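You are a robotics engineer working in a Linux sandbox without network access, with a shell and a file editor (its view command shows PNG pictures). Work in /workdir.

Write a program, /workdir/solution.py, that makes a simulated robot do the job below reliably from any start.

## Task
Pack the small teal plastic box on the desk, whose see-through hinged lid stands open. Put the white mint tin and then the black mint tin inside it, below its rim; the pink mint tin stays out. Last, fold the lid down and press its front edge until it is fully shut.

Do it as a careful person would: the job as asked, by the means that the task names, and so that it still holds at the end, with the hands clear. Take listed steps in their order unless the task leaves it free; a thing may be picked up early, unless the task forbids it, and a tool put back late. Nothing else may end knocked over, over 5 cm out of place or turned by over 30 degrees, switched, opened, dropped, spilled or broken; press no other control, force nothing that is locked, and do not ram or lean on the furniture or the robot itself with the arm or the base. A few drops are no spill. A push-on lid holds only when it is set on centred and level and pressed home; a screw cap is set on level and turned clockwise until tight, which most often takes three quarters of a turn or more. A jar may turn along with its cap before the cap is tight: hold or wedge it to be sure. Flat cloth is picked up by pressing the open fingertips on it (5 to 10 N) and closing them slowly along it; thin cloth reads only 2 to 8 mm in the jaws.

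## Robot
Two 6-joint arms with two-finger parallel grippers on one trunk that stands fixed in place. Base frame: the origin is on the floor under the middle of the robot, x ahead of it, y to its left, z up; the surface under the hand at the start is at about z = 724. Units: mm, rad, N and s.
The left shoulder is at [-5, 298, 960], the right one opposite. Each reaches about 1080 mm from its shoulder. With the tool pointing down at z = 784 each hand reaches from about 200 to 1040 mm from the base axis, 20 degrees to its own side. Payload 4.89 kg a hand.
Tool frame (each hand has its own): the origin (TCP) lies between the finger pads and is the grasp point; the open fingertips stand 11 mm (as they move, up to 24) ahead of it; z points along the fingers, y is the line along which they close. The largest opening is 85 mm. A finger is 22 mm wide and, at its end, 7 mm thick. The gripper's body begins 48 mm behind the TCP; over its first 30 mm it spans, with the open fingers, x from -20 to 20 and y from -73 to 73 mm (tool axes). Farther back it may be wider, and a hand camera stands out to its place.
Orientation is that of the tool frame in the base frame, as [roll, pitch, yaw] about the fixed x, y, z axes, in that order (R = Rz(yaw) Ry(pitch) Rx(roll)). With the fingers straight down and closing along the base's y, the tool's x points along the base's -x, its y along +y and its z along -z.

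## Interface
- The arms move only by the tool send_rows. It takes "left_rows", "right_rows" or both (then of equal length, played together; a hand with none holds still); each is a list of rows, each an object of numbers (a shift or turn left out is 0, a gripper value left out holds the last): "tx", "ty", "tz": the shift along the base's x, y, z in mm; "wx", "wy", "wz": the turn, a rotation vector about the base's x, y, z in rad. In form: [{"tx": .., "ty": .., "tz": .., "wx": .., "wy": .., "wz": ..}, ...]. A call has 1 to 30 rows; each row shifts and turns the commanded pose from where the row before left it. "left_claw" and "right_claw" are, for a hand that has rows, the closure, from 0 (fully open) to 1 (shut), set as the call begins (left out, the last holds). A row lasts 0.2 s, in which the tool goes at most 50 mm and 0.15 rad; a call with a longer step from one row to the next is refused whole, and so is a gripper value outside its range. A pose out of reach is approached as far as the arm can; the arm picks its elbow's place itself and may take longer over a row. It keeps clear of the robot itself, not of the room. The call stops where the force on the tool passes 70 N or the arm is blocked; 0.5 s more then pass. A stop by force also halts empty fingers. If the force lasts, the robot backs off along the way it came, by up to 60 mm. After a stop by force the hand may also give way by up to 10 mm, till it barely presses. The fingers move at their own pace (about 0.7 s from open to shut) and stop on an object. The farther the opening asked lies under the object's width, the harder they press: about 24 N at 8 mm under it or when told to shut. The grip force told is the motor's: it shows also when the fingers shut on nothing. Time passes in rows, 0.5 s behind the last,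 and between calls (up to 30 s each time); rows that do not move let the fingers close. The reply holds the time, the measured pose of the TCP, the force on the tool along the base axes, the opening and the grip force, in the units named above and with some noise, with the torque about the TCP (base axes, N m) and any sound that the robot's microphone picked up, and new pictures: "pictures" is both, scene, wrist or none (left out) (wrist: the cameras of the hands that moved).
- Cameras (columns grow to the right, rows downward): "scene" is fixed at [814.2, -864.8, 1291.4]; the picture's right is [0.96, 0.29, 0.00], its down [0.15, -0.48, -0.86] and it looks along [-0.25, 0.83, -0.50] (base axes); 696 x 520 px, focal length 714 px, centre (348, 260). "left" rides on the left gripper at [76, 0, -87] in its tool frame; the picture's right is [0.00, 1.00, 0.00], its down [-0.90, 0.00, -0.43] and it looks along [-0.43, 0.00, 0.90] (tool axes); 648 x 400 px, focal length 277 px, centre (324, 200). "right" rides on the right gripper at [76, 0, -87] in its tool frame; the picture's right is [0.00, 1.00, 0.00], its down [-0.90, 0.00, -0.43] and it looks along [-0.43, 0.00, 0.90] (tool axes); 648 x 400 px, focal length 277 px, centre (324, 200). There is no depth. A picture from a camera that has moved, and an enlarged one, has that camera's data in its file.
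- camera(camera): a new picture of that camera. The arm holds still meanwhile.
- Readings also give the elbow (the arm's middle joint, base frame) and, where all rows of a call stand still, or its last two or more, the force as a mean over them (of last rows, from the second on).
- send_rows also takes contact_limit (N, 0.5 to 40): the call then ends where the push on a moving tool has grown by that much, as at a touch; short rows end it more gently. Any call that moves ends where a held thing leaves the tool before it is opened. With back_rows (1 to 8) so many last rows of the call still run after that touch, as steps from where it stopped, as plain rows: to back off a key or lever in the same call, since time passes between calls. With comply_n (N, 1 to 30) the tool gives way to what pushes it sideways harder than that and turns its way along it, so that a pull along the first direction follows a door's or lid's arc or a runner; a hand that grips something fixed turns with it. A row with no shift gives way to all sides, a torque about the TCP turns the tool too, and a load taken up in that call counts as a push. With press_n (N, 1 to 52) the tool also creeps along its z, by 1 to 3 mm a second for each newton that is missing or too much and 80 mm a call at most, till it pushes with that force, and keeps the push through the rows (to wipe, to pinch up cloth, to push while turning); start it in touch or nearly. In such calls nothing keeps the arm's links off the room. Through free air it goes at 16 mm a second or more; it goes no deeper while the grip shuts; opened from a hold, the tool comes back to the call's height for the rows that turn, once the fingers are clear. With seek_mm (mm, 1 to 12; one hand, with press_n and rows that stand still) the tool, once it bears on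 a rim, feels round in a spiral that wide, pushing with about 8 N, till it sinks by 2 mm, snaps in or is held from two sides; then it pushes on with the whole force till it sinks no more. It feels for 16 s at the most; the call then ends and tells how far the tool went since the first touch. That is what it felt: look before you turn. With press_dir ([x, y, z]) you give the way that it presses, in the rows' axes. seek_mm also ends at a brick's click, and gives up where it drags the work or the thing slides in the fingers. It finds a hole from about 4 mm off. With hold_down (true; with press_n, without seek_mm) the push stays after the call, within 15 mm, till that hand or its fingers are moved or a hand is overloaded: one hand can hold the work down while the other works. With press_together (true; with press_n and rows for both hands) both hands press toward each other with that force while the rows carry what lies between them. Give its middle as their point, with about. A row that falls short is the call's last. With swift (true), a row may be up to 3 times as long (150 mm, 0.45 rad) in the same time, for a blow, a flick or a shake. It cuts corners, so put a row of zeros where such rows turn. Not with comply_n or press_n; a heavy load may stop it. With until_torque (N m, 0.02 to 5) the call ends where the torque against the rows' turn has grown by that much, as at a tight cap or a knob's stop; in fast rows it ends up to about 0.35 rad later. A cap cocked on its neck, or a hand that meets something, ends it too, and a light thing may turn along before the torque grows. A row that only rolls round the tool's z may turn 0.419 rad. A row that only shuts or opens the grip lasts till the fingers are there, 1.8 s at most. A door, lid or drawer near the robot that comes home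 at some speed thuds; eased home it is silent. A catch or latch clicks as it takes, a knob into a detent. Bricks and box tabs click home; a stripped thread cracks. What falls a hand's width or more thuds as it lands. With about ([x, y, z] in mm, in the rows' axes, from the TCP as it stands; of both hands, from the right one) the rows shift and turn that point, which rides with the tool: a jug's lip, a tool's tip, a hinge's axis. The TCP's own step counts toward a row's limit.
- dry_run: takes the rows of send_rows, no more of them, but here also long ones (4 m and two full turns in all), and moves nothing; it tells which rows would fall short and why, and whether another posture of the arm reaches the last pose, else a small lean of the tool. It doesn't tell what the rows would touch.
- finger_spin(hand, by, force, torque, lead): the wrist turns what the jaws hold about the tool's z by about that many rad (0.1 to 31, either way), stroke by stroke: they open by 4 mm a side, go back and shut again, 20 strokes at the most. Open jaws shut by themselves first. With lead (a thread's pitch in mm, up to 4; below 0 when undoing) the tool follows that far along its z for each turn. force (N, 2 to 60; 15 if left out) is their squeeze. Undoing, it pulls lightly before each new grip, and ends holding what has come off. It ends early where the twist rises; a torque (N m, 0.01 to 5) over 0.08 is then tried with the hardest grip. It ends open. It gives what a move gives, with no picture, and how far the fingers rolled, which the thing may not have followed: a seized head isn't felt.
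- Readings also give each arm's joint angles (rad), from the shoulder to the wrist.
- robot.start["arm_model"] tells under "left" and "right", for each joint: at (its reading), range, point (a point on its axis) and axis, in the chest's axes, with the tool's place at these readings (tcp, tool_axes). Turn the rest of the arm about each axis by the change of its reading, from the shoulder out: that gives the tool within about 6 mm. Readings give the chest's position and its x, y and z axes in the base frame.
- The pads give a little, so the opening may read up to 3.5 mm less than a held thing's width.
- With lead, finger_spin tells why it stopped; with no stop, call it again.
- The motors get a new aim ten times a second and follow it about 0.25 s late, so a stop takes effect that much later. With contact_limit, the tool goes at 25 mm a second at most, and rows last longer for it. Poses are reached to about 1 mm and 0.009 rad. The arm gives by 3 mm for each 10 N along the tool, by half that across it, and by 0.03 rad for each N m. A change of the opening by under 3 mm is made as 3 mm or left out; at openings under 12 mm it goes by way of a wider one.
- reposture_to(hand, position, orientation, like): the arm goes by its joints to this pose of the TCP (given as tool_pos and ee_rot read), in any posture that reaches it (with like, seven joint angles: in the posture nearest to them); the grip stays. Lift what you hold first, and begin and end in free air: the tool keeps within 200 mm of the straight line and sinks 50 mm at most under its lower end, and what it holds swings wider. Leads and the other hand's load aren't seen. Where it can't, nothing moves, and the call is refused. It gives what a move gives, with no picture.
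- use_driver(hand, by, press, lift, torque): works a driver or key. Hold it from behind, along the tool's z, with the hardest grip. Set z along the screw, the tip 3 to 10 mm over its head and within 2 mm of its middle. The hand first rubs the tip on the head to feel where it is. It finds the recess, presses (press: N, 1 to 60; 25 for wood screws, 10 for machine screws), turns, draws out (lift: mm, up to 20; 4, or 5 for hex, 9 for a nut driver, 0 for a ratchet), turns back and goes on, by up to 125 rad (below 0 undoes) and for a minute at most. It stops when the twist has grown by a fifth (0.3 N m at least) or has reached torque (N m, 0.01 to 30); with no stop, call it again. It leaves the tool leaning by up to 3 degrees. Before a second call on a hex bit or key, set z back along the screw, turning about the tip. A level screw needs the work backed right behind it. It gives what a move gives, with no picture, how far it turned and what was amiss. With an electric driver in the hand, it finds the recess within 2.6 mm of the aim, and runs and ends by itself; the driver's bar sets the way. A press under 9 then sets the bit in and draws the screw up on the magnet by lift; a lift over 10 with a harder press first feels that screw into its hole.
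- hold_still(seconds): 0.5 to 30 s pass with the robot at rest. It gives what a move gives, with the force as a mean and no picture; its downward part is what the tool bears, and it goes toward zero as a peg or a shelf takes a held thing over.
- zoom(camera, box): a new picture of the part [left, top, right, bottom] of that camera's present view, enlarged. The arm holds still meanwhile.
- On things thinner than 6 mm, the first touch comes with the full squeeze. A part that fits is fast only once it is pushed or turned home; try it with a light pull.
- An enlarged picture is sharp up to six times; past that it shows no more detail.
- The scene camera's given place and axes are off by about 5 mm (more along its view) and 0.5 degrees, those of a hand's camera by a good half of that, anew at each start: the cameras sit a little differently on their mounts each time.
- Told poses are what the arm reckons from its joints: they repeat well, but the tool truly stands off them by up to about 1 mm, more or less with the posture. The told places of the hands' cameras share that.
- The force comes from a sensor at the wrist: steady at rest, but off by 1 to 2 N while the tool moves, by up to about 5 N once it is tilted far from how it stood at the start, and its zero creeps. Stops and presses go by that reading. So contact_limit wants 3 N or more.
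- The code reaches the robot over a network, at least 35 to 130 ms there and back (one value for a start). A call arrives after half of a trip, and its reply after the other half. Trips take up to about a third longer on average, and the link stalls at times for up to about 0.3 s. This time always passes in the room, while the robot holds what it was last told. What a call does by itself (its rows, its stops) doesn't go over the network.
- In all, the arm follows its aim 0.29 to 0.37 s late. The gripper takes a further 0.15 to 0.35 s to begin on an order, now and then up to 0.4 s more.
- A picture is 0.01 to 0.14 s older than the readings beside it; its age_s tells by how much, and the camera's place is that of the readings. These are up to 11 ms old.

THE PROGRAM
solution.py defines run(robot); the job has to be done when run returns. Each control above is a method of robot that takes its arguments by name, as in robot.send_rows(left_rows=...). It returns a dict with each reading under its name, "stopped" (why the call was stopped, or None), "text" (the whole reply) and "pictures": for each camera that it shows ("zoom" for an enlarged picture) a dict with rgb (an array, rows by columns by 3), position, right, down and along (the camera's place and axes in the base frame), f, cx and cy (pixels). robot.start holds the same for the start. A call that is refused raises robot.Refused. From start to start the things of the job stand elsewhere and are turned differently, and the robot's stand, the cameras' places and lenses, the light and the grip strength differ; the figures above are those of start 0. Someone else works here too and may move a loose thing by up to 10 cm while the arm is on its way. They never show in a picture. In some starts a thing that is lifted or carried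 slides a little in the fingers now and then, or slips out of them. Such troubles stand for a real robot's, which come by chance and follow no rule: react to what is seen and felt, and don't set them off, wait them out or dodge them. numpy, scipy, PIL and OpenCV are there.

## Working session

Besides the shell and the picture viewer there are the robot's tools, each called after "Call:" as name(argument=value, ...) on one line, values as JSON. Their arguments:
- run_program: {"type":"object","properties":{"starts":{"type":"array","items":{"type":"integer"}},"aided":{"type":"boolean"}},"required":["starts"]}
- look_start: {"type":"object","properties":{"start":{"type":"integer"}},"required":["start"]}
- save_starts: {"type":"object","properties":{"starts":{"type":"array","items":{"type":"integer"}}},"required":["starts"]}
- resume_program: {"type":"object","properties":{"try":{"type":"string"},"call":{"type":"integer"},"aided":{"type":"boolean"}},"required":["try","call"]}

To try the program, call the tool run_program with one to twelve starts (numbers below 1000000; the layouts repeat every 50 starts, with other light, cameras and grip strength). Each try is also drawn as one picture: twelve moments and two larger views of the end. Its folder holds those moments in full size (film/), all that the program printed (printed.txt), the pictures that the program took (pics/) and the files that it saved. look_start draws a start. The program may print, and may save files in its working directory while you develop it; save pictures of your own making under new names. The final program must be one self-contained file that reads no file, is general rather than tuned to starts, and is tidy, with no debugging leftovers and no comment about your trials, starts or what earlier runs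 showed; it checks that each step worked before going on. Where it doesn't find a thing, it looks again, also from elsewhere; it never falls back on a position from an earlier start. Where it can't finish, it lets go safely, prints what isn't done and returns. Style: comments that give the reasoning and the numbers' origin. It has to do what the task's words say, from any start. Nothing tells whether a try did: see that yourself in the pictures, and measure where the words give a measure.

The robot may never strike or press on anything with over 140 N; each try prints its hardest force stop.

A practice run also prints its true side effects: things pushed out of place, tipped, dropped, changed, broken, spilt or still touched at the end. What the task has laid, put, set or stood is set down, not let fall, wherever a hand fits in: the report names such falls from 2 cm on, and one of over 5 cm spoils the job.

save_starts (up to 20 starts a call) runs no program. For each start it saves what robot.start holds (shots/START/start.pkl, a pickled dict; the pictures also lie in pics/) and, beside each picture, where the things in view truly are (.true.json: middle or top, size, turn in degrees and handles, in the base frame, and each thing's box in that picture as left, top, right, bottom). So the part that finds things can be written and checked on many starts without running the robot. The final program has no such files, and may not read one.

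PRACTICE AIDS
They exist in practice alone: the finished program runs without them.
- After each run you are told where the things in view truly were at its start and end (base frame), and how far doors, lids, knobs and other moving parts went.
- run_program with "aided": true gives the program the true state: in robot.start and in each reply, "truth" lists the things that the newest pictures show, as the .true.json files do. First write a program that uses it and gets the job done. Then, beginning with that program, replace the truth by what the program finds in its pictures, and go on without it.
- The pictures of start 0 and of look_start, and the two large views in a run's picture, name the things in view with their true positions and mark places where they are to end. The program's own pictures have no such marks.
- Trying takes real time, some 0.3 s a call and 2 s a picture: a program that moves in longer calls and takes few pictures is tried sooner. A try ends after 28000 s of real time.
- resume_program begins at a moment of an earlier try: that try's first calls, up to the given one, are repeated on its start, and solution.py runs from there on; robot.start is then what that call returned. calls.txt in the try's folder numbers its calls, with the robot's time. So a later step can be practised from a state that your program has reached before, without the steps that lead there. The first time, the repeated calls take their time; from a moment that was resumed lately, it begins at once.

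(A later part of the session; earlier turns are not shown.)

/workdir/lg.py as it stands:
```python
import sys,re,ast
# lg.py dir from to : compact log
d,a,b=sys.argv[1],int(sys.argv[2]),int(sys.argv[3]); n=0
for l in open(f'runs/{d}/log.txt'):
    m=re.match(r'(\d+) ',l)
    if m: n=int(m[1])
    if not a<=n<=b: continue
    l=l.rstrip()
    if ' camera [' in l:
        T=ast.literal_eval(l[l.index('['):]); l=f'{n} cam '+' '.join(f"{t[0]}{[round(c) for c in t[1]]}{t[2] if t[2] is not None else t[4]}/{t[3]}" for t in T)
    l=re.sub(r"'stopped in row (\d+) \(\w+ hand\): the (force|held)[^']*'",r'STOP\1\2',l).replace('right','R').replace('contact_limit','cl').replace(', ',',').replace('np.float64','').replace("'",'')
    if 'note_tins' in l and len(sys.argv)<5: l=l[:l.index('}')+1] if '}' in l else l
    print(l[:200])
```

Call:
run_program(starts=[2,6,10,13,16,21], aided=true)

```text
start 2: the program ran to its end; ended at 376 s after 206 calls; force stops 0; side effects: none; picture: runs/012_start2/film.png
truly, at the start (base frame, mm): mint tin middle [757.0, 1.0, 732.0], turned 50.0 degrees; buttons box middle [626.0, -240.0, 745.0], turned -92.0 degrees; mint tin middle [645.0, -29.0, 732.0], turned -29.0 degrees; buttons box lid middle [671.0, -241.0, 808.0], turned to 100.0 degrees (shut 0.0, open 110.0); bottle cap middle [760.0, -400.0, 876.0], turned 180.0 degrees; drinking bottle middle [760.0, -400.0, 806.0], turned 180.0 degrees; cup lid middle [660.0, 320.0, 894.0], turned 180.0 degrees; hair clip jaw middle [751.0, -580.0, 732.0], turned to -0.0 degrees (shut 0.0, open 30.0); portable speaker volume dial middle [890.0, -468.0, 796.0], turned to 0.0 degrees (shut 0.0, open 180.0); hair clip middle [750.0, -580.0, 728.0], turned 180.0 degrees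; takeaway cup middle [660.0, 320.0, 805.0], turned 180.0 degrees; portable speaker middle [930.0, -465.0, 754.0], turned -175.0 degrees; mint tin middle [820.0, 100.0, 732.0], turned -160.0 degrees; portable speaker power button middle [990.0, -460.0, 786.0], slid to -0.0 (shut 0.0, open 2.0); small card box middle [770.0, 350.0, 767.0], turned -150.0 degrees; desk lamp head middle [949.0, 335.0, 1045.0], turned to 48.0 degrees (shut 0.0, open 60.0)
truly, at the end (base frame, mm): mint tin middle [631.0, -226.0, 736.0], turned -2.0 degrees; buttons box middle [627.0, -235.0, 745.0], turned -93.0 degrees; mint tin middle [625.0, -235.0, 750.0], turned -13.0 degrees; buttons box lid middle [623.0, -235.0, 767.0], turned to -0.0 degrees (shut 0.0, open 110.0); bottle cap middle [760.0, -400.0, 876.0], turned 180.0 degrees; drinking bottle middle [760.0, -400.0, 806.0], turned 180.0 degrees; cup lid middle [660.0, 320.0, 894.0], turned 180.0 degrees; takeaway cup middle [660.0, 320.0, 805.0], turned 180.0 degrees; computer mouse middle [930.0, -200.0, 746.0], turned -160.0 degrees; portable speaker volume dial middle [890.0, -468.0, 796.0], turned to 0.0 degrees (shut 0.0, open 180.0); mouse mat middle [940.0, -230.0, 726.0], turned -176.0 degrees; hair clip jaw middle [751.0, -580.0, 732.0], turned to -0.0 degrees (shut 0.0, open 30.0); hair clip middle [750.0, -580.0, 728.0], turned 180.0 degrees; portable speaker middle [930.0, -465.0, 754.0], turned -175.0 degrees
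truly, parts that move: buttons box lid turns from 0 (shut) to 110 (open) degrees: 100 at the start, -0 to 100 on the way, -0 at the end; hair clip jaw turns from 0 (shut) to 30 (open) degrees: -0 at the start, -0 to -0 on the way, -0 at the end; portable speaker volume dial turns from 0 (shut) to 180 (open) degrees: 0 at the start, 0 to 0 on the way, 0 at the end; portable speaker power button slides from 0 (shut) to 2 (open) mm: -0 at the start, -0 to -0 on the way, -0 at the end; desk lamp head turns from 0 (shut) to 60 (open) degrees: 48 at the start, 48 to 48 on the way, 48 at the end; laptop lid turns from 0 (shut) to 115 (open) degrees: -0 at the start, -0 to -0 on the way, -0 at the end
Trying again: the tin slipped out of the fingers
Trying again: the black tin is no longer where it lay
Trying again: the black tin is no longer where it lay
Trying again: the black tin is no longer where it lay
Trying again: the black tin is no longer where it lay
Trying again: the black tin is no longer where it lay
Trying again: the black tin is no longer where it lay
Trying again: the black tin is no longer where it lay
Trying again: the black tin is no longer where it lay
Trying again: the tin slipped out of the fingers
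Done: both tins are in the box and its lid is shut.

start 6: the program ran to its end; ended at 227 s after 115 calls; force stops 0; side effects: none; picture: runs/012_start6/film.png
truly, at the start (base frame, mm): mint tin middle [716.0, 145.0, 732.0], turned 37.0 degrees; buttons box middle [714.0, -83.0, 745.0], turned -18.0 degrees; mint tin middle [629.0, 109.0, 732.0], turned -6.0 degrees; buttons box lid middle [728.0, -41.0, 808.0], turned to 100.0 degrees (shut 0.0, open 110.0); cup lid middle [660.0, 320.0, 894.0], turned 180.0 degrees; takeaway cup middle [660.0, 320.0, 805.0], turned 180.0 degrees; desk lamp head middle [950.0, 335.0, 1045.0], turned to 48.0 degrees (shut 0.0, open 60.0); small card box middle [770.0, 350.0, 767.0], turned -150.0 degrees; bottle cap middle [760.0, -400.0, 876.0], turned 180.0 degrees; drinking bottle middle [760.0, -400.0, 806.0], turned 180.0 degrees; desk lamp power button middle [935.0, 335.0, 746.0], slid to -0.0 (shut 0.0, open 2.0); desk lamp middle [980.0, 335.0, 912.0], turned -90.0 degrees; mint tin middle [820.0, 100.0, 732.0], turned -160.0 degrees; kettle lid middle [815.0, 711.0, 830.0], turned to -0.0 degrees (shut 0.0, open 85.0); paper roll middle [735.0, 565.0, 650.0], turned 180.0 degrees; laptop lid middle [986.0, 60.0, 859.0], turned to -0.0 degrees (shut 0.0, open 115.0)
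truly, at the end (base frame, mm): mint tin middle [706.0, -82.0, 736.0], turned 72.0 degrees; buttons box middle [714.0, -84.0, 745.0], turned -18.0 degrees; mint tin middle [713.0, -87.0, 750.0], turned 72.0 degrees; buttons box lid middle [713.0, -88.0, 767.0], turned to -0.0 degrees (shut 0.0, open 110.0); cup lid middle [660.0, 320.0, 894.0], turned 180.0 degrees; computer mouse middle [930.0, -200.0, 746.0], turned -160.0 degrees; mint tin middle [820.0, 100.0, 732.0], turned -160.0 degrees; laptop lid middle [986.0, 60.0, 859.0], turned to -0.0 degrees (shut 0.0, open 115.0); laptop middle [987.0, 60.0, 848.0], turned -90.0 degrees; laptop stand middle [979.0, 60.0, 789.0], turned -90.0 degrees; mouse mat middle [940.0, -230.0, 726.0], turned -176.0 degrees; takeaway cup middle [660.0, 320.0, 805.0], turned 180.0 degrees
truly, parts that move: buttons box lid turns from 0 (shut) to 110 (open) degrees: 100 at the start, -0 to 100 on the way, -0 at the end; desk lamp head turns from 0 (shut) to 60 (open) degrees: 48 at the start, 48 to 48 on the way, 48 at the end; desk lamp power button slides from 0 (shut) to 2 (open) mm: -0 at the start, -0 to -0 on the way, -0 at the end; kettle lid turns from 0 (shut) to 85 (open) degrees: -0 at the start, -0 to -0 on the way, -0 at the end; laptop lid turns from 0 (shut) to 115 (open) degrees: -0 at the start, -0 to -0 on the way, -0 at the end; portable speaker volume dial turns from 0 (shut) to 180 (open) degrees: 0 at the start, 0 to 0 on the way, 0 at the end; hair clip jaw turns from 0 (shut) to 30 (open) degrees: -0 at the start, -0 to -0 on the way, -0 at the end; portable speaker power button slides from 0 (shut) to 2 (open) mm: -0 at the start, -0 to -0 on the way, -0 at the end
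Trying again: the tin slipped out of the fingers
Trying again: the black tin is no longer where it lay
Trying again: stopped in row 10 (right hand): the held thing left the tool; the commanded pose is now the measured one
Done: both tins are in the box and its lid is shut.

start 10: the program ran to its end; ended at 776 s after 422 calls; force stops 0; side effects: none; picture: runs/012_start10/film.png
truly, at the start (base frame, mm): mint tin middle [709.0, 114.0, 732.0], turned 50.0 degrees; buttons box middle [757.0, -249.0, 745.0], turned -165.0 degrees; mint tin middle [723.0, 27.0, 732.0], turned 104.0 degrees; buttons box lid middle [768.0, -293.0, 808.0], turned to 100.0 degrees (shut 0.0, open 110.0); cup lid middle [710.0, 270.0, 894.0], turned 180.0 degrees; takeaway cup middle [710.0, 270.0, 805.0], turned 180.0 degrees; bottle cap middle [810.0, -450.0, 876.0], turned 180.0 degrees; drinking bottle middle [810.0, -450.0, 806.0], turned 180.0 degrees; small card box middle [820.0, 300.0, 767.0], turned -150.0 degrees
truly, at the end (base frame, mm): mint tin middle [733.0, -152.0, 732.0], turned 102.0 degrees; buttons box middle [757.0, -249.0, 745.0], turned -165.0 degrees; mint tin middle [723.0, 27.0, 732.0], turned 104.0 degrees; buttons box lid middle [768.0, -293.0, 808.0], turned to 100.0 degrees (shut 0.0, open 110.0); bottle cap middle [810.0, -450.0, 876.0], turned 180.0 degrees; drinking bottle middle [810.0, -450.0, 806.0], turned 180.0 degrees; computer mouse middle [980.0, -250.0, 746.0], turned -160.0 degrees; mouse mat middle [990.0, -280.0, 726.0], turned -176.0 degrees; portable speaker volume dial middle [940.0, -518.0, 796.0], turned to 0.0 degrees (shut 0.0, open 180.0); portable speaker middle [980.0, -515.0, 754.0], turned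 -175.0 degrees; cup lid middle [710.0, 270.0, 894.0], turned 180.0 degrees; portable speaker power button middle [1040.0, -510.0, 786.0], slid to -0.0 (shut 0.0, open 2.0); laptop lid middle [1036.0, 10.0, 859.0], turned to -0.0 degrees (shut 0.0, open 115.0); mint tin middle [870.0, 50.0, 732.0], turned -160.0 degrees; laptop middle [1037.0, 10.0, 848.0], turned -90.0 degrees; laptop stand middle [1029.0, 10.0, 789.0], turned -90.0 degrees
truly, parts that move: buttons box lid turns from 0 (shut) to 110 (open) degrees: 100 at the start, 100 to 100 on the way, 100 at the end; portable speaker volume dial turns from 0 (shut) to 180 (open) degrees: 0 at the start, 0 to 0 on the way, 0 at the end; portable speaker power button slides from 0 (shut) to 2 (open) mm: -0 at the start, -0 to -0 on the way, -0 at the end; hair clip jaw turns from 0 (shut) to 30 (open) degrees: -0 at the start, -0 to -0 on the way, -0 at the end; laptop lid turns from 0 (shut) to 115 (open) degrees: -0 at the start, -0 to -0 on the way, -0 at the end; desk lamp head turns from 0 (shut) to 60 (open) degrees: 48 at the start, 48 to 48 on the way, 48 at the end; desk lamp power button slides from 0 (shut) to 2 (open) mm: -0 at the start, -0 to -0 on the way, -0 at the end
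Trying again: the tin slipped out of the fingers
Trying again: the white tin isn't seen where it was last
Trying again: the white tin isn't seen where it was last
Trying again: the white tin isn't seen where it was last
Trying again: the white tin isn't seen where it was last
Trying again: the white tin isn't seen where it was last
Trying again: the white tin isn't seen where it was last
Trying again: the white tin isn't seen where it was last
Trying again: the white tin isn't seen where it was last
Trying again: the white tin isn't seen where it was last
Trying again: the white tin isn't seen where it was last
Trying again: the white tin isn't seen where it was last
Trying again: the white tin isn't seen where it was last
Trying again: the white tin isn't seen where it was last
Trying again: the white tin isn't seen where it was last
Trying again: the white tin isn't seen where it was last
Not done: the white tin could not be put into the box. In the box: no tin. The lid isn't shut.

start 13: the program ran to its end; ended at 351 s after 194 calls; force stops 0; side effects: none; picture: runs/012_start13/film.png
truly, at the start (base frame, mm): mint tin middle [668.0, -18.0, 732.0], turned 37.0 degrees; buttons box middle [770.0, -315.0, 745.0], turned 97.0 degrees; mint tin middle [793.0, -178.0, 732.0], turned 166.0 degrees; buttons box lid middle [725.0, -321.0, 808.0], turned to 100.0 degrees (shut 0.0, open 110.0); cup lid middle [660.0, 270.0, 894.0], turned 180.0 degrees; bottle cap middle [760.0, -450.0, 876.0], turned 180.0 degrees; takeaway cup middle [660.0, 270.0, 805.0], turned 180.0 degrees; drinking bottle middle [760.0, -450.0, 806.0], turned 180.0 degrees; desk lamp head middle [949.0, 285.0, 1045.0], turned to 48.0 degrees (shut 0.0, open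 60.0); small card box middle [770.0, 300.0, 767.0], turned -150.0 degrees; mint tin middle [820.0, 50.0, 732.0], turned -160.0 degrees; portable speaker volume dial middle [890.0, -518.0, 796.0], turned to 0.0 degrees (shut 0.0, open 180.0)
truly, at the end (base frame, mm): mint tin middle [668.0, -18.0, 732.0], turned 37.0 degrees; buttons box middle [770.0, -315.0, 745.0], turned 97.0 degrees; mint tin middle [793.0, -178.0, 732.0], turned 166.0 degrees; buttons box lid middle [725.0, -321.0, 808.0], turned to 100.0 degrees (shut 0.0, open 110.0); mint tin middle [820.0, 50.0, 732.0], turned -160.0 degrees; laptop lid middle [986.0, 10.0, 859.0], turned to -0.0 degrees (shut 0.0, open 115.0); laptop middle [987.0, 10.0, 848.0], turned -90.0 degrees; laptop stand middle [979.0, 10.0, 789.0], turned -90.0 degrees; cup lid middle [660.0, 270.0, 894.0], turned 180.0 degrees; takeaway cup middle [660.0, 270.0, 805.0], turned 180.0 degrees; small card box middle [770.0, 300.0, 767.0], turned -150.0 degrees; computer mouse middle [930.0, -250.0, 746.0], turned -160.0 degrees; desk lamp head middle [949.0, 285.0, 1045.0], turned to 48.0 degrees (shut 0.0, open 60.0); mouse mat middle [940.0, -280.0, 726.0], turned -176.0 degrees; desk lamp power button middle [935.0, 285.0, 746.0], slid to -0.0 (shut 0.0, open 2.0); bottle cap middle [760.0, -450.0, 876.0], turned 180.0 degrees
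truly, parts that move: buttons box lid turns from 0 (shut) to 110 (open) degrees: 100 at the start, 100 to 100 on the way, 100 at the end; desk lamp head turns from 0 (shut) to 60 (open) degrees: 48 at the start, 48 to 48 on the way, 48 at the end; portable speaker volume dial turns from 0 (shut) to 180 (open) degrees: 0 at the start, 0 to 0 on the way, 0 at the end; portable speaker power button slides from 0 (shut) to 2 (open) mm: -0 at the start, -0 to -0 on the way, -0 at the end; laptop lid turns from 0 (shut) to 115 (open) degrees: -0 at the start, -0 to -0 on the way, -0 at the end; hair clip jaw turns from 0 (shut) to 30 (open) degrees: -0 at the start, -0 to -0 on the way, -0 at the end; desk lamp power button slides from 0 (shut) to 2 (open) mm: -0 at the start, -0 to -0 on the way, -0 at the end
Trying again: the teal box isn't seen
Trying again: the teal box isn't seen
Trying again: the teal box isn't seen
Trying again: the teal box isn't seen
Trying again: the teal box isn't seen
Trying again: the teal box isn't seen
Trying again: the teal box isn't seen
Trying again: the teal box isn't seen
Trying again: the teal box isn't seen
Trying again: the teal box isn't seen
Trying again: the teal box isn't seen
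Trying again: the teal box isn't seen
Trying again: the teal box isn't seen
Trying again: the teal box isn't seen
Trying again: the teal box isn't seen
Trying again: the teal box isn't seen
Not done: the white tin could not be put into the box. In the box: no tin. The lid isn't shut.

start 16: the program ran to its end; ended at 300 s after 137 calls; force stops 0; side effects: none; picture: runs/012_start16/film.png
truly, at the start (base frame, mm): mint tin middle [631.0, 186.0, 732.0], turned -124.0 degrees; buttons box middle [779.0, -178.0, 745.0], turned 103.0 degrees; mint tin middle [762.0, -51.0, 732.0], turned -9.0 degrees; buttons box lid middle [735.0, -188.0, 808.0], turned to 100.0 degrees (shut 0.0, open 110.0); bottle cap middle [760.0, -400.0, 876.0], turned 180.0 degrees; cup lid middle [660.0, 320.0, 894.0], turned 180.0 degrees; drinking bottle middle [760.0, -400.0, 806.0], turned 180.0 degrees; takeaway cup middle [660.0, 320.0, 805.0], turned 180.0 degrees; portable speaker volume dial middle [890.0, -468.0, 796.0], turned to 0.0 degrees (shut 0.0, open 180.0); hair clip jaw middle [751.0, -580.0, 732.0], turned to -0.0 degrees (shut 0.0, open 30.0); hair clip middle [750.0, -580.0, 728.0], turned 180.0 degrees; mint tin middle [820.0, 100.0, 732.0], turned -160.0 degrees; portable speaker middle [930.0, -465.0, 754.0], turned -175.0 degrees
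truly, at the end (base frame, mm): mint tin middle [776.0, -189.0, 736.0], turned 13.0 degrees; buttons box middle [780.0, -178.0, 745.0], turned 103.0 degrees; mint tin middle [787.0, -193.0, 750.0], turned -166.0 degrees; buttons box lid middle [784.0, -177.0, 767.0], turned to -0.0 degrees (shut 0.0, open 110.0); bottle cap middle [760.0, -400.0, 876.0], turned 180.0 degrees; computer mouse middle [930.0, -200.0, 746.0], turned -160.0 degrees; mouse mat middle [940.0, -230.0, 726.0], turned -176.0 degrees; drinking bottle middle [760.0, -400.0, 806.0], turned 180.0 degrees; laptop lid middle [986.0, 60.0, 859.0], turned to -0.0 degrees (shut 0.0, open 115.0); cup lid middle [660.0, 320.0, 894.0], turned 180.0 degrees; laptop middle [987.0, 60.0, 848.0], turned -90.0 degrees; laptop stand middle [979.0, 60.0, 789.0], turned -90.0 degrees; portable speaker volume dial middle [890.0, -468.0, 796.0], turned to 0.0 degrees (shut 0.0, open 180.0); mint tin middle [820.0, 100.0, 732.0], turned -160.0 degrees; takeaway cup middle [660.0, 320.0, 805.0], turned 180.0 degrees; portable speaker middle [930.0, -465.0, 754.0], turned -175.0 degrees
truly, parts that move: buttons box lid turns from 0 (shut) to 110 (open) degrees: 100 at the start, -0 to 100 on the way, -0 at the end; portable speaker volume dial turns from 0 (shut) to 180 (open) degrees: 0 at the start, 0 to 0 on the way, 0 at the end; hair clip jaw turns from 0 (shut) to 30 (open) degrees: -0 at the start, -0 to -0 on the way, -0 at the end; portable speaker power button slides from 0 (shut) to 2 (open) mm: -0 at the start, -0 to -0 on the way, -0 at the end; laptop lid turns from 0 (shut) to 115 (open) degrees: -0 at the start, -0 to -0 on the way, -0 at the end; desk lamp head turns from 0 (shut) to 60 (open) degrees: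 48 at the start, 48 to 48 on the way, 48 at the end; desk lamp power button slides from 0 (shut) to 2 (open) mm: -0 at the start, -0 to -0 on the way, -0 at the end
Trying again: the hand met something on its way down to the white tin
Trying again: the tin slipped out of the fingers
Trying again: the tin slipped out of the fingers
Done: both tins are in the box and its lid is shut.

start 21: the program ran to its end; ended at 812 s after 422 calls; force stops 0; side effects: none; picture: runs/012_start21/film.png
truly, at the start (base frame, mm): mint tin middle [664.0, 138.0, 732.0], turned -38.0 degrees; buttons box middle [714.0, -169.0, 745.0], turned -135.0 degrees; mint tin middle [635.0, 33.0, 732.0], turned 126.0 degrees; buttons box lid middle [746.0, -201.0, 808.0], turned to 100.0 degrees (shut 0.0, open 110.0); cup lid middle [660.0, 320.0, 894.0], turned 180.0 degrees; takeaway cup middle [660.0, 320.0, 805.0], turned 180.0 degrees; bottle cap middle [760.0, -400.0, 876.0], turned 180.0 degrees; small card box middle [770.0, 350.0, 767.0], turned -150.0 degrees; mint tin middle [820.0, 100.0, 732.0], turned -160.0 degrees; drinking bottle middle [760.0, -400.0, 806.0], turned 180.0 degrees; laptop lid middle [986.0, 60.0, 859.0], turned to -0.0 degrees (shut 0.0, open 115.0); laptop middle [987.0, 60.0, 848.0], turned -90.0 degrees; laptop stand middle [979.0, 60.0, 789.0], turned -90.0 degrees; desk lamp power button middle [935.0, 335.0, 746.0], slid to -0.0 (shut 0.0, open 2.0)
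truly, at the end (base frame, mm): mint tin middle [714.0, -168.0, 736.0], turned 140.0 degrees; buttons box middle [715.0, -170.0, 745.0], turned -135.0 degrees; mint tin middle [635.0, 33.0, 732.0], turned 126.0 degrees; buttons box lid middle [747.0, -202.0, 808.0], turned to 100.0 degrees (shut 0.0, open 110.0); bottle cap middle [760.0, -400.0, 876.0], turned 180.0 degrees; drinking bottle middle [760.0, -400.0, 806.0], turned 180.0 degrees; computer mouse middle [930.0, -200.0, 746.0], turned -160.0 degrees; mouse mat middle [940.0, -230.0, 726.0], turned -176.0 degrees; cup lid middle [660.0, 320.0, 894.0], turned 180.0 degrees; portable speaker volume dial middle [890.0, -468.0, 796.0], turned to 0.0 degrees (shut 0.0, open 180.0); laptop lid middle [986.0, 60.0, 859.0], turned to -0.0 degrees (shut 0.0, open 115.0); takeaway cup middle [660.0, 320.0, 805.0], turned 180.0 degrees; laptop middle [987.0, 60.0, 848.0], turned -90.0 degrees; laptop stand middle [979.0, 60.0, 789.0], turned -90.0 degrees; mint tin middle [820.0, 100.0, 732.0], turned -160.0 degrees; portable speaker middle [930.0, -465.0, 754.0], turned -175.0 degrees
truly, parts that move: buttons box lid turns from 0 (shut) to 110 (open) degrees: 100 at the start, 100 to 100 on the way, 100 at the end; laptop lid turns from 0 (shut) to 115 (open) degrees: -0 at the start, -0 to -0 on the way, -0 at the end; desk lamp power button slides from 0 (shut) to 2 (open) mm: -0 at the start, -0 to -0 on the way, -0 at the end; portable speaker volume dial turns from 0 (shut) to 180 (open) degrees: 0 at the start, 0 to 0 on the way, 0 at the end; hair clip jaw turns from 0 (shut) to 30 (open) degrees: -0 at the start, -0 to -0 on the way, -0 at the end; portable speaker power button slides from 0 (shut) to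 2 (open) mm: -0 at the start, -0 to -0 on the way, -0 at the end
Trying again: the tin slipped out of the fingers
Trying again: the white tin isn't seen where it was last
Trying again: the white tin isn't seen where it was last
Trying again: the white tin isn't seen where it was last
Trying again: the white tin isn't seen where it was last
Trying again: the white tin isn't seen where it was last
Trying again: the white tin isn't seen where it was last
Trying again: the white tin isn't seen where it was last
Trying again: the white tin isn't seen where it was last
Trying again: the white tin isn't seen where it was last
Trying again: the white tin isn't seen where it was last
Trying again: the white tin isn't seen where it was last
Trying again: the white tin isn't seen where it was last
Trying again: the white tin isn't seen where it was last
Trying again: the white tin isn't seen where it was last
Trying again: the white tin isn't seen where it was last
Not done: the white tin could not be put into the box. In the box: no tin. The lid isn't shut.
```

```bash
cd /workdir && python3 lg.py 012_start10 20 48; echo; python3 lg.py 012_start21 20 48; echo; python3 lg.py 012_start13 0 15
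```

```text
20 R 21 {R_claw: 0.05} t 42.8 [708.0,114.7,825.1] [3.14,0.098,-2.264] F [0.5,-0.1,-0.2] w 81.3 0.0 j6 -0.358
21 cam tin[709,114,732]50.0/0 box[757,-249,745]-165.0/0 tin[723,27,732]104.0/0 lid[768,-293,808]100.0/None tin[870,50,732]-160.0/0
  == note_tins ({white,black}
22 R 1 {} t 44.0 [708.7,114.0,805.1] [-3.14,0.107,-2.257] F [0.3,0.3,-0.2] w 81.3 0.0 j6 -0.367
23 R 19 {cl: 4.0} t 48.5 [708.9,113.9,738.4] [3.142,0.105,-2.257] F [0.7,-0.3,1.0] w 81.3 0.0 j6 -0.367 [STOP19force]
24 R 1 {} t 49.3 [708.6,114.2,743.3] [-3.14,0.105,-2.257] F [0.5,0.1,-0.9] w 81.3 0.1 j6 -0.365
25 cam tin[709,114,732]50.0/0 box[757,-249,745]-165.0/0 tin[723,27,732]104.0/0 lid[768,-293,808]100.0/None tin[870,50,732]-160.0/0
  == check_box (197,np.int64(0),(0.9))
26 cam tin[709,114,732]50.0/0 box[757,-249,745]-165.0/0 tin[723,27,732]104.0/0 lid[768,-293,808]100.0/None tin[870,50,732]-160.0/0
  == note_tins ({white}
27 R 3 {R_claw: 0.32} t 51.4 [708.7,114.2,743.7] [-3.14,0.105,-2.257] F [0.5,0.0,-0.9] w 69.9 26.1 j6 -0.365
28 R 30 {} t 58.4 [731.0,-147.5,773.8] [3.138,0.106,1.993] F [0.6,0.4,-0.8] w 69.9 26.2 j6 1.382
29 R 4 {} t 59.9 [743.0,-195.1,794.5] [3.14,0.105,1.826] F [0.2,0.4,-0.6] w 69.9 26.1 j6 1.482
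30 R 3 {R_claw: 0.0} t 61.5 [743.0,-195.0,794.6] [3.14,0.105,1.826] F [0.2,0.7,-0.2] w 84.7 0.2 j6 1.482
  ## dropped at [55. -0.] 795
31 R 4 {} t 63.0 [742.9,-195.2,949.3] [3.138,0.105,1.826] F [0.7,0.1,-0.8] w 84.7 0.0 j6 1.482
32 R 3 {R_claw: 0.0} t 64.2 [813.3,-221.4,949.9] [-3.138,0.004,1.572] F [0.0,0.3,-0.2] w 84.7 0.1 j6 1.655
33 cam tin[733,-152,732]102.0/180 box[757,-249,745]-165.0/0 tin[723,27,732]104.0/0 lid[768,-293,808]100.0/None tin[870,50,732]-160.0/0
34 R 4 {R_claw: 0.0} t 65.8 [673.0,-221.8,948.6] [3.14,-0.005,1.572] F [1.0,0.3,-0.4] w 84.7 0.0 j6 1.67
35 cam tin[733,-152,732]102.0/180 box[757,-249,745]-165.0/0 tin[723,27,732]104.0/0 lid[768,-293,808]100.0/None tin[870,50,732]-160.0/0
36 R 25 {R_claw: 0.0} t 71.5 [673.3,-169.0,949.3] [3.14,0.002,-1.571] F [0.7,-0.2,-0.5] w 84.7 0.1 j6 -1.386
37 cam tin[733,-152,732]102.0/180 box[757,-249,745]-165.0/0 tin[723,27,732]104.0/0 lid[768,-293,808]100.0/None tin[870,50,732]-160.0/0
38 R 4 {R_claw: 0.0} t 73.1 [813.4,-169.2,949.5] [3.138,0.002,-1.574] F [0.3,0.4,-0.8] w 84.7 0.1 j6 -1.417
39 cam tin[733,-152,732]102.0/180 box[757,-249,745]-165.0/0 tin[723,27,732]104.0/0 lid[768,-293,808]100.0/None tin[870,50,732]-160.0/0
  == follow_box ([757.0,-249.0,104.4],[0.92,462.0,0.0])
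40 R 25 {R_claw: 0.0} t 79.4 [720.8,-329.0,948.8] [-3.141,0.0,1.567] F [0.8,0.6,-0.4] w 84.7 0.0 j6 1.508
41 cam tin[733,-152,732]102.0/180 box[757,-249,745]-165.0/0 tin[723,27,732]104.0/0 lid[768,-293,808]100.0/None
42 R 13 {R_claw: 0.0} t 82.7 [680.2,-329.4,948.7] [-3.14,-0.002,-3.14] F [0.9,0.4,-0.4] w 84.7 0.1 j6 -0.072
43 cam tin[733,-152,732]102.0/180 box[757,-249,745]-165.0/0 tin[723,27,732]104.0/0 lid[768,-293,808]100.0/None
44 R 13 {R_claw: 0.0} t 86.0 [721.0,-228.8,949.6] [3.14,-0.003,-1.573] F [-0.2,-0.4,-0.8] w 84.7 0.0 j6 -1.484
45 cam tin[733,-152,732]102.0/180 box[757,-249,745]-165.0/0 tin[723,27,732]104.0/0 lid[768,-293,808]100.0/None tin[870,50,732]-160.0/0
46 R 7 {R_claw: 0.0} t 89.0 [720.7,39.8,949.2] [-3.14,0.004,-1.567] F [0.7,0.2,-0.4] w 84.7 0.0 j6 -1.134
47 cam tin[733,-152,732]102.0/180 box[757,-249,745]-165.0/0 tin[723,27,732]104.0/0 lid[768,-293,808]100.0/None tin[870,50,732]-160.0/0
48 R 13 {R_claw: 0.0} t 92.4 [680.2,79.8,949.6] [-3.14,0.0,-3.142] F [0.9,0.2,-0.4] w 84.7 0.1 j6 0.51

20 R 13 {R_claw: 0.05} t 42.6 [663.4,139.5,823.8] [3.142,0.101,2.491] F [-0.2,0.0,-0.3] w 81.1 0.1 j6 1.264
21 cam tin[664,138,732]-38.0/0 box[714,-169,745]-135.0/0 tin[635,33,732]126.0/0 lid[746,-201,808]100.0/None tin[820,100,732]-160.0/0
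  == note_tins ({white}
22 R 1 {} t 43.9 [662.6,139.0,804.7] [3.142,0.101,2.491] F [-0.6,0.1,0.2] w 81.1 0.0 j6 1.262
23 R 19 {cl: 4.0} t 48.4 [663.2,139.0,738.0] [3.142,0.101,2.491] F [0.3,0.1,1.5] w 81.1 0.0 j6 1.262 [STOP19force]
24 R 1 {} t 49.4 [662.9,138.9,742.8] [3.142,0.101,2.491] F [-0.5,-0.8,0.0] w 81.1 0.2 j6 1.262
25 cam tin[664,138,732]-38.0/0 box[714,-169,745]-135.0/0 tin[635,33,732]126.0/0 lid[746,-201,808]100.0/None tin[820,100,732]-160.0/0
  == check_box (236,np.int64(0),(1.0))
26 cam tin[664,138,732]-38.0/0 box[714,-169,745]-135.0/0 tin[635,33,732]126.0/0 lid[746,-201,808]100.0/None tin[820,100,732]-160.0/0
  == note_tins ({white}
27 R 3 {R_claw: 0.32} t 51.8 [663.0,139.0,743.1] [3.14,0.101,2.491] F [-0.5,-0.7,0.0] w 69.9 24.9 j6 1.262
28 R 30 {} t 58.7 [666.0,-121.4,794.2] [3.141,0.107,2.368] F [-0.5,0.9,-0.4] w 69.9 24.9 j6 1.063
29 R 2 {} t 59.8 [691.3,-146.2,793.5] [3.141,0.107,2.368] F [-0.2,1.0,-0.1] w 69.9 24.1 j6 1.016
30 R 3 {R_claw: 0.0} t 61.6 [691.3,-146.2,793.5] [3.141,0.107,2.368] F [-0.3,0.9,0.2] w 84.8 0.1 j6 1.016
  ## dropped at [32. -0.] 794
31 R 4 {} t 63.1 [691.3,-146.3,949.8] [3.138,0.109,2.359] F [-0.6,-0.2,0.1] w 84.8 0.1 j6 1.025
32 R 7 {R_claw: 0.0} t 65.2 [760.9,-171.6,949.5] [3.14,-0.004,1.571] F [-0.9,-0.4,-0.2] w 84.8 0.1 j6 1.73
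33 cam tin[714,-168,736]140.0/180 box[715,-170,745]-135.0/0 tin[635,33,732]126.0/0 lid[747,-202,808]100.0/None tin[820,100,732]-160.0/0
34 R 4 {R_claw: 0.0} t 66.8 [621.3,-172.2,949.5] [3.141,0.002,1.571] F [-0.5,0.2,-0.4] w 84.8 0.1 j6 1.766
35 cam tin[714,-168,736]140.0/180 box[715,-170,745]-135.0/0 tin[635,33,732]126.0/0 lid[747,-202,808]100.0/None tin[820,100,732]-160.0/0
36 R 25 {R_claw: 0.0} t 72.7 [621.2,-119.2,949.5] [-3.136,0.002,-1.569] F [-0.1,-0.1,0.1] w 84.8 0.0 j6 -1.292
37 cam tin[714,-168,736]140.0/180 box[715,-170,745]-135.0/0 tin[635,33,732]126.0/0 lid[747,-202,808]100.0/None tin[820,100,732]-160.0/0
38 R 4 {R_claw: 0.0} t 74.4 [761.7,-119.7,949.5] [3.138,0.002,-1.571] F [0.0,0.2,0.1] w 84.8 0.1 j6 -1.344
39 cam tin[714,-168,736]140.0/180 box[715,-170,745]-135.0/0 tin[635,33,732]126.0/0 lid[747,-202,808]100.0/None tin[820,100,732]-160.0/0
  == follow_box ([715.7,-169.9,136.2],[0.7,298.0,0.1])
40 R 25 {R_claw: 0.0} t 80.9 [718.5,-330.1,949.6] [-3.14,-0.001,1.569] F [0.1,0.0,-0.1] w 84.8 0.1 j6 1.504
41 cam tin[714,-168,736]140.0/180 box[715,-170,745]-135.0/0 tin[635,33,732]126.0/0 lid[747,-202,808]100.0/None
42 R 13 {R_claw: 0.0} t 84.3 [679.5,-329.4,949.3] [3.14,0.002,-3.135] F [0.0,0.5,-0.1] w 84.8 0.1 j6 -0.079
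43 cam tin[714,-168,736]140.0/180 box[715,-170,745]-135.0/0 tin[635,33,732]126.0/0 lid[747,-202,808]100.0/None
44 R 13 {R_claw: 0.0} t 87.7 [720.1,-229.6,949.5] [-3.141,0.005,-1.569] F [0.2,1.0,-0.8] w 84.8 0.0 j6 -1.491
45 cam tin[714,-168,736]140.0/180 box[715,-170,745]-135.0/0 tin[635,33,732]126.0/0 lid[747,-202,808]100.0/None tin[820,100,732]-160.0/0
46 R 7 {R_claw: 0.0} t 90.1 [719.7,39.9,949.7] [3.14,-0.007,-1.573] F [-0.2,-0.3,-0.1] w 84.8 0.0 j6 -1.127
47 cam tin[714,-168,736]140.0/180 box[715,-170,745]-135.0/0 tin[635,33,732]126.0/0 lid[747,-202,808]100.0/None tin[820,100,732]-160.0/0
48 R 13 {R_claw: 0.0} t 93.5 [679.7,80.2,949.8] [3.141,-0.002,-3.14] F [-0.2,0.1,-0.1] w 84.8 0.1 j6 0.51

1 left 10 {} t 2.7 [419.5,448.6,1049.4] [-3.138,0.001,-3.141] F [-0.1,-0.7,0.0] w 85.3 0.0 j6 -0.463
2 R 13 {R_claw: 0.0} t 6.0 [719.7,-330.1,948.4] [-3.134,-0.001,1.574] F [-0.3,0.2,-0.4] w 85.3 0.1 j6 1.499
3 cam tin[668,-18,732]37.0/0 box[770,-315,745]97.0/0 tin[793,-178,732]166.0/0 lid[725,-321,808]100.0/None
4 R 13 {R_claw: 0.0} t 9.4 [678.9,-330.4,949.2] [3.136,0.004,-3.14] F [-0.3,0.3,-0.1] w 85.3 0.1 j6 -0.077
5 cam tin[668,-18,732]37.0/0 box[770,-315,745]97.0/0 tin[793,-178,732]166.0/0 lid[725,-321,808]100.0/None
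6 R 13 {R_claw: 0.0} t 12.8 [718.8,-230.2,949.5] [3.14,-0.009,-1.572] F [-0.7,0.3,-0.4] w 85.3 0.0 j6 -1.484
7 cam tin[668,-18,732]37.0/0 box[770,-315,745]97.0/0 tin[793,-178,732]166.0/0 lid[725,-321,808]100.0/None tin[820,50,732]-160.0/0
8 R 7 {R_claw: 0.0} t 15.9 [720.4,38.9,949.6] [3.14,0.001,-1.574] F [0.0,-0.2,-0.4] w 85.3 0.0 j6 -1.127
9 cam tin[668,-18,732]37.0/0 box[770,-315,745]97.0/0 tin[793,-178,732]166.0/0 lid[725,-321,808]100.0/None tin[820,50,732]-160.0/0
10 R 13 {R_claw: 0.0} t 19.3 [680.4,79.7,949.1] [-3.138,0.002,3.138] F [-0.6,-0.8,0.3] w 85.3 0.0 j6 0.513
11 cam tin[668,-18,732]37.0/0 box[770,-315,745]97.0/0 tin[793,-178,732]166.0/0 lid[725,-321,808]100.0/None tin[820,50,732]-160.0/0
12 R 13 {R_claw: 0.0} t 22.9 [720.3,-20.7,949.5] [-3.141,0.005,1.574] F [-0.6,0.3,-0.2] w 85.3 0.1 j6 1.939
13 cam tin[668,-18,732]37.0/0 box[770,-315,745]97.0/0 tin[793,-178,732]166.0/0 lid[725,-321,808]100.0/None tin[820,50,732]-160.0/0
  == note_tins ({black,white,pink}
  !! survey the teal box isnt seen
14 R 8 {R_claw: 0.0} t 26.6 [720.4,-330.2,949.6] [3.14,0.0,1.567] F [-0.5,0.3,0.1] w 85.3 0.2 j6 1.506
15 cam tin[668,-18,732]37.0/0 box[770,-315,745]97.0/0 tin[793,-178,732]166.0/0 lid[725,-321,808]100.0/None
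```

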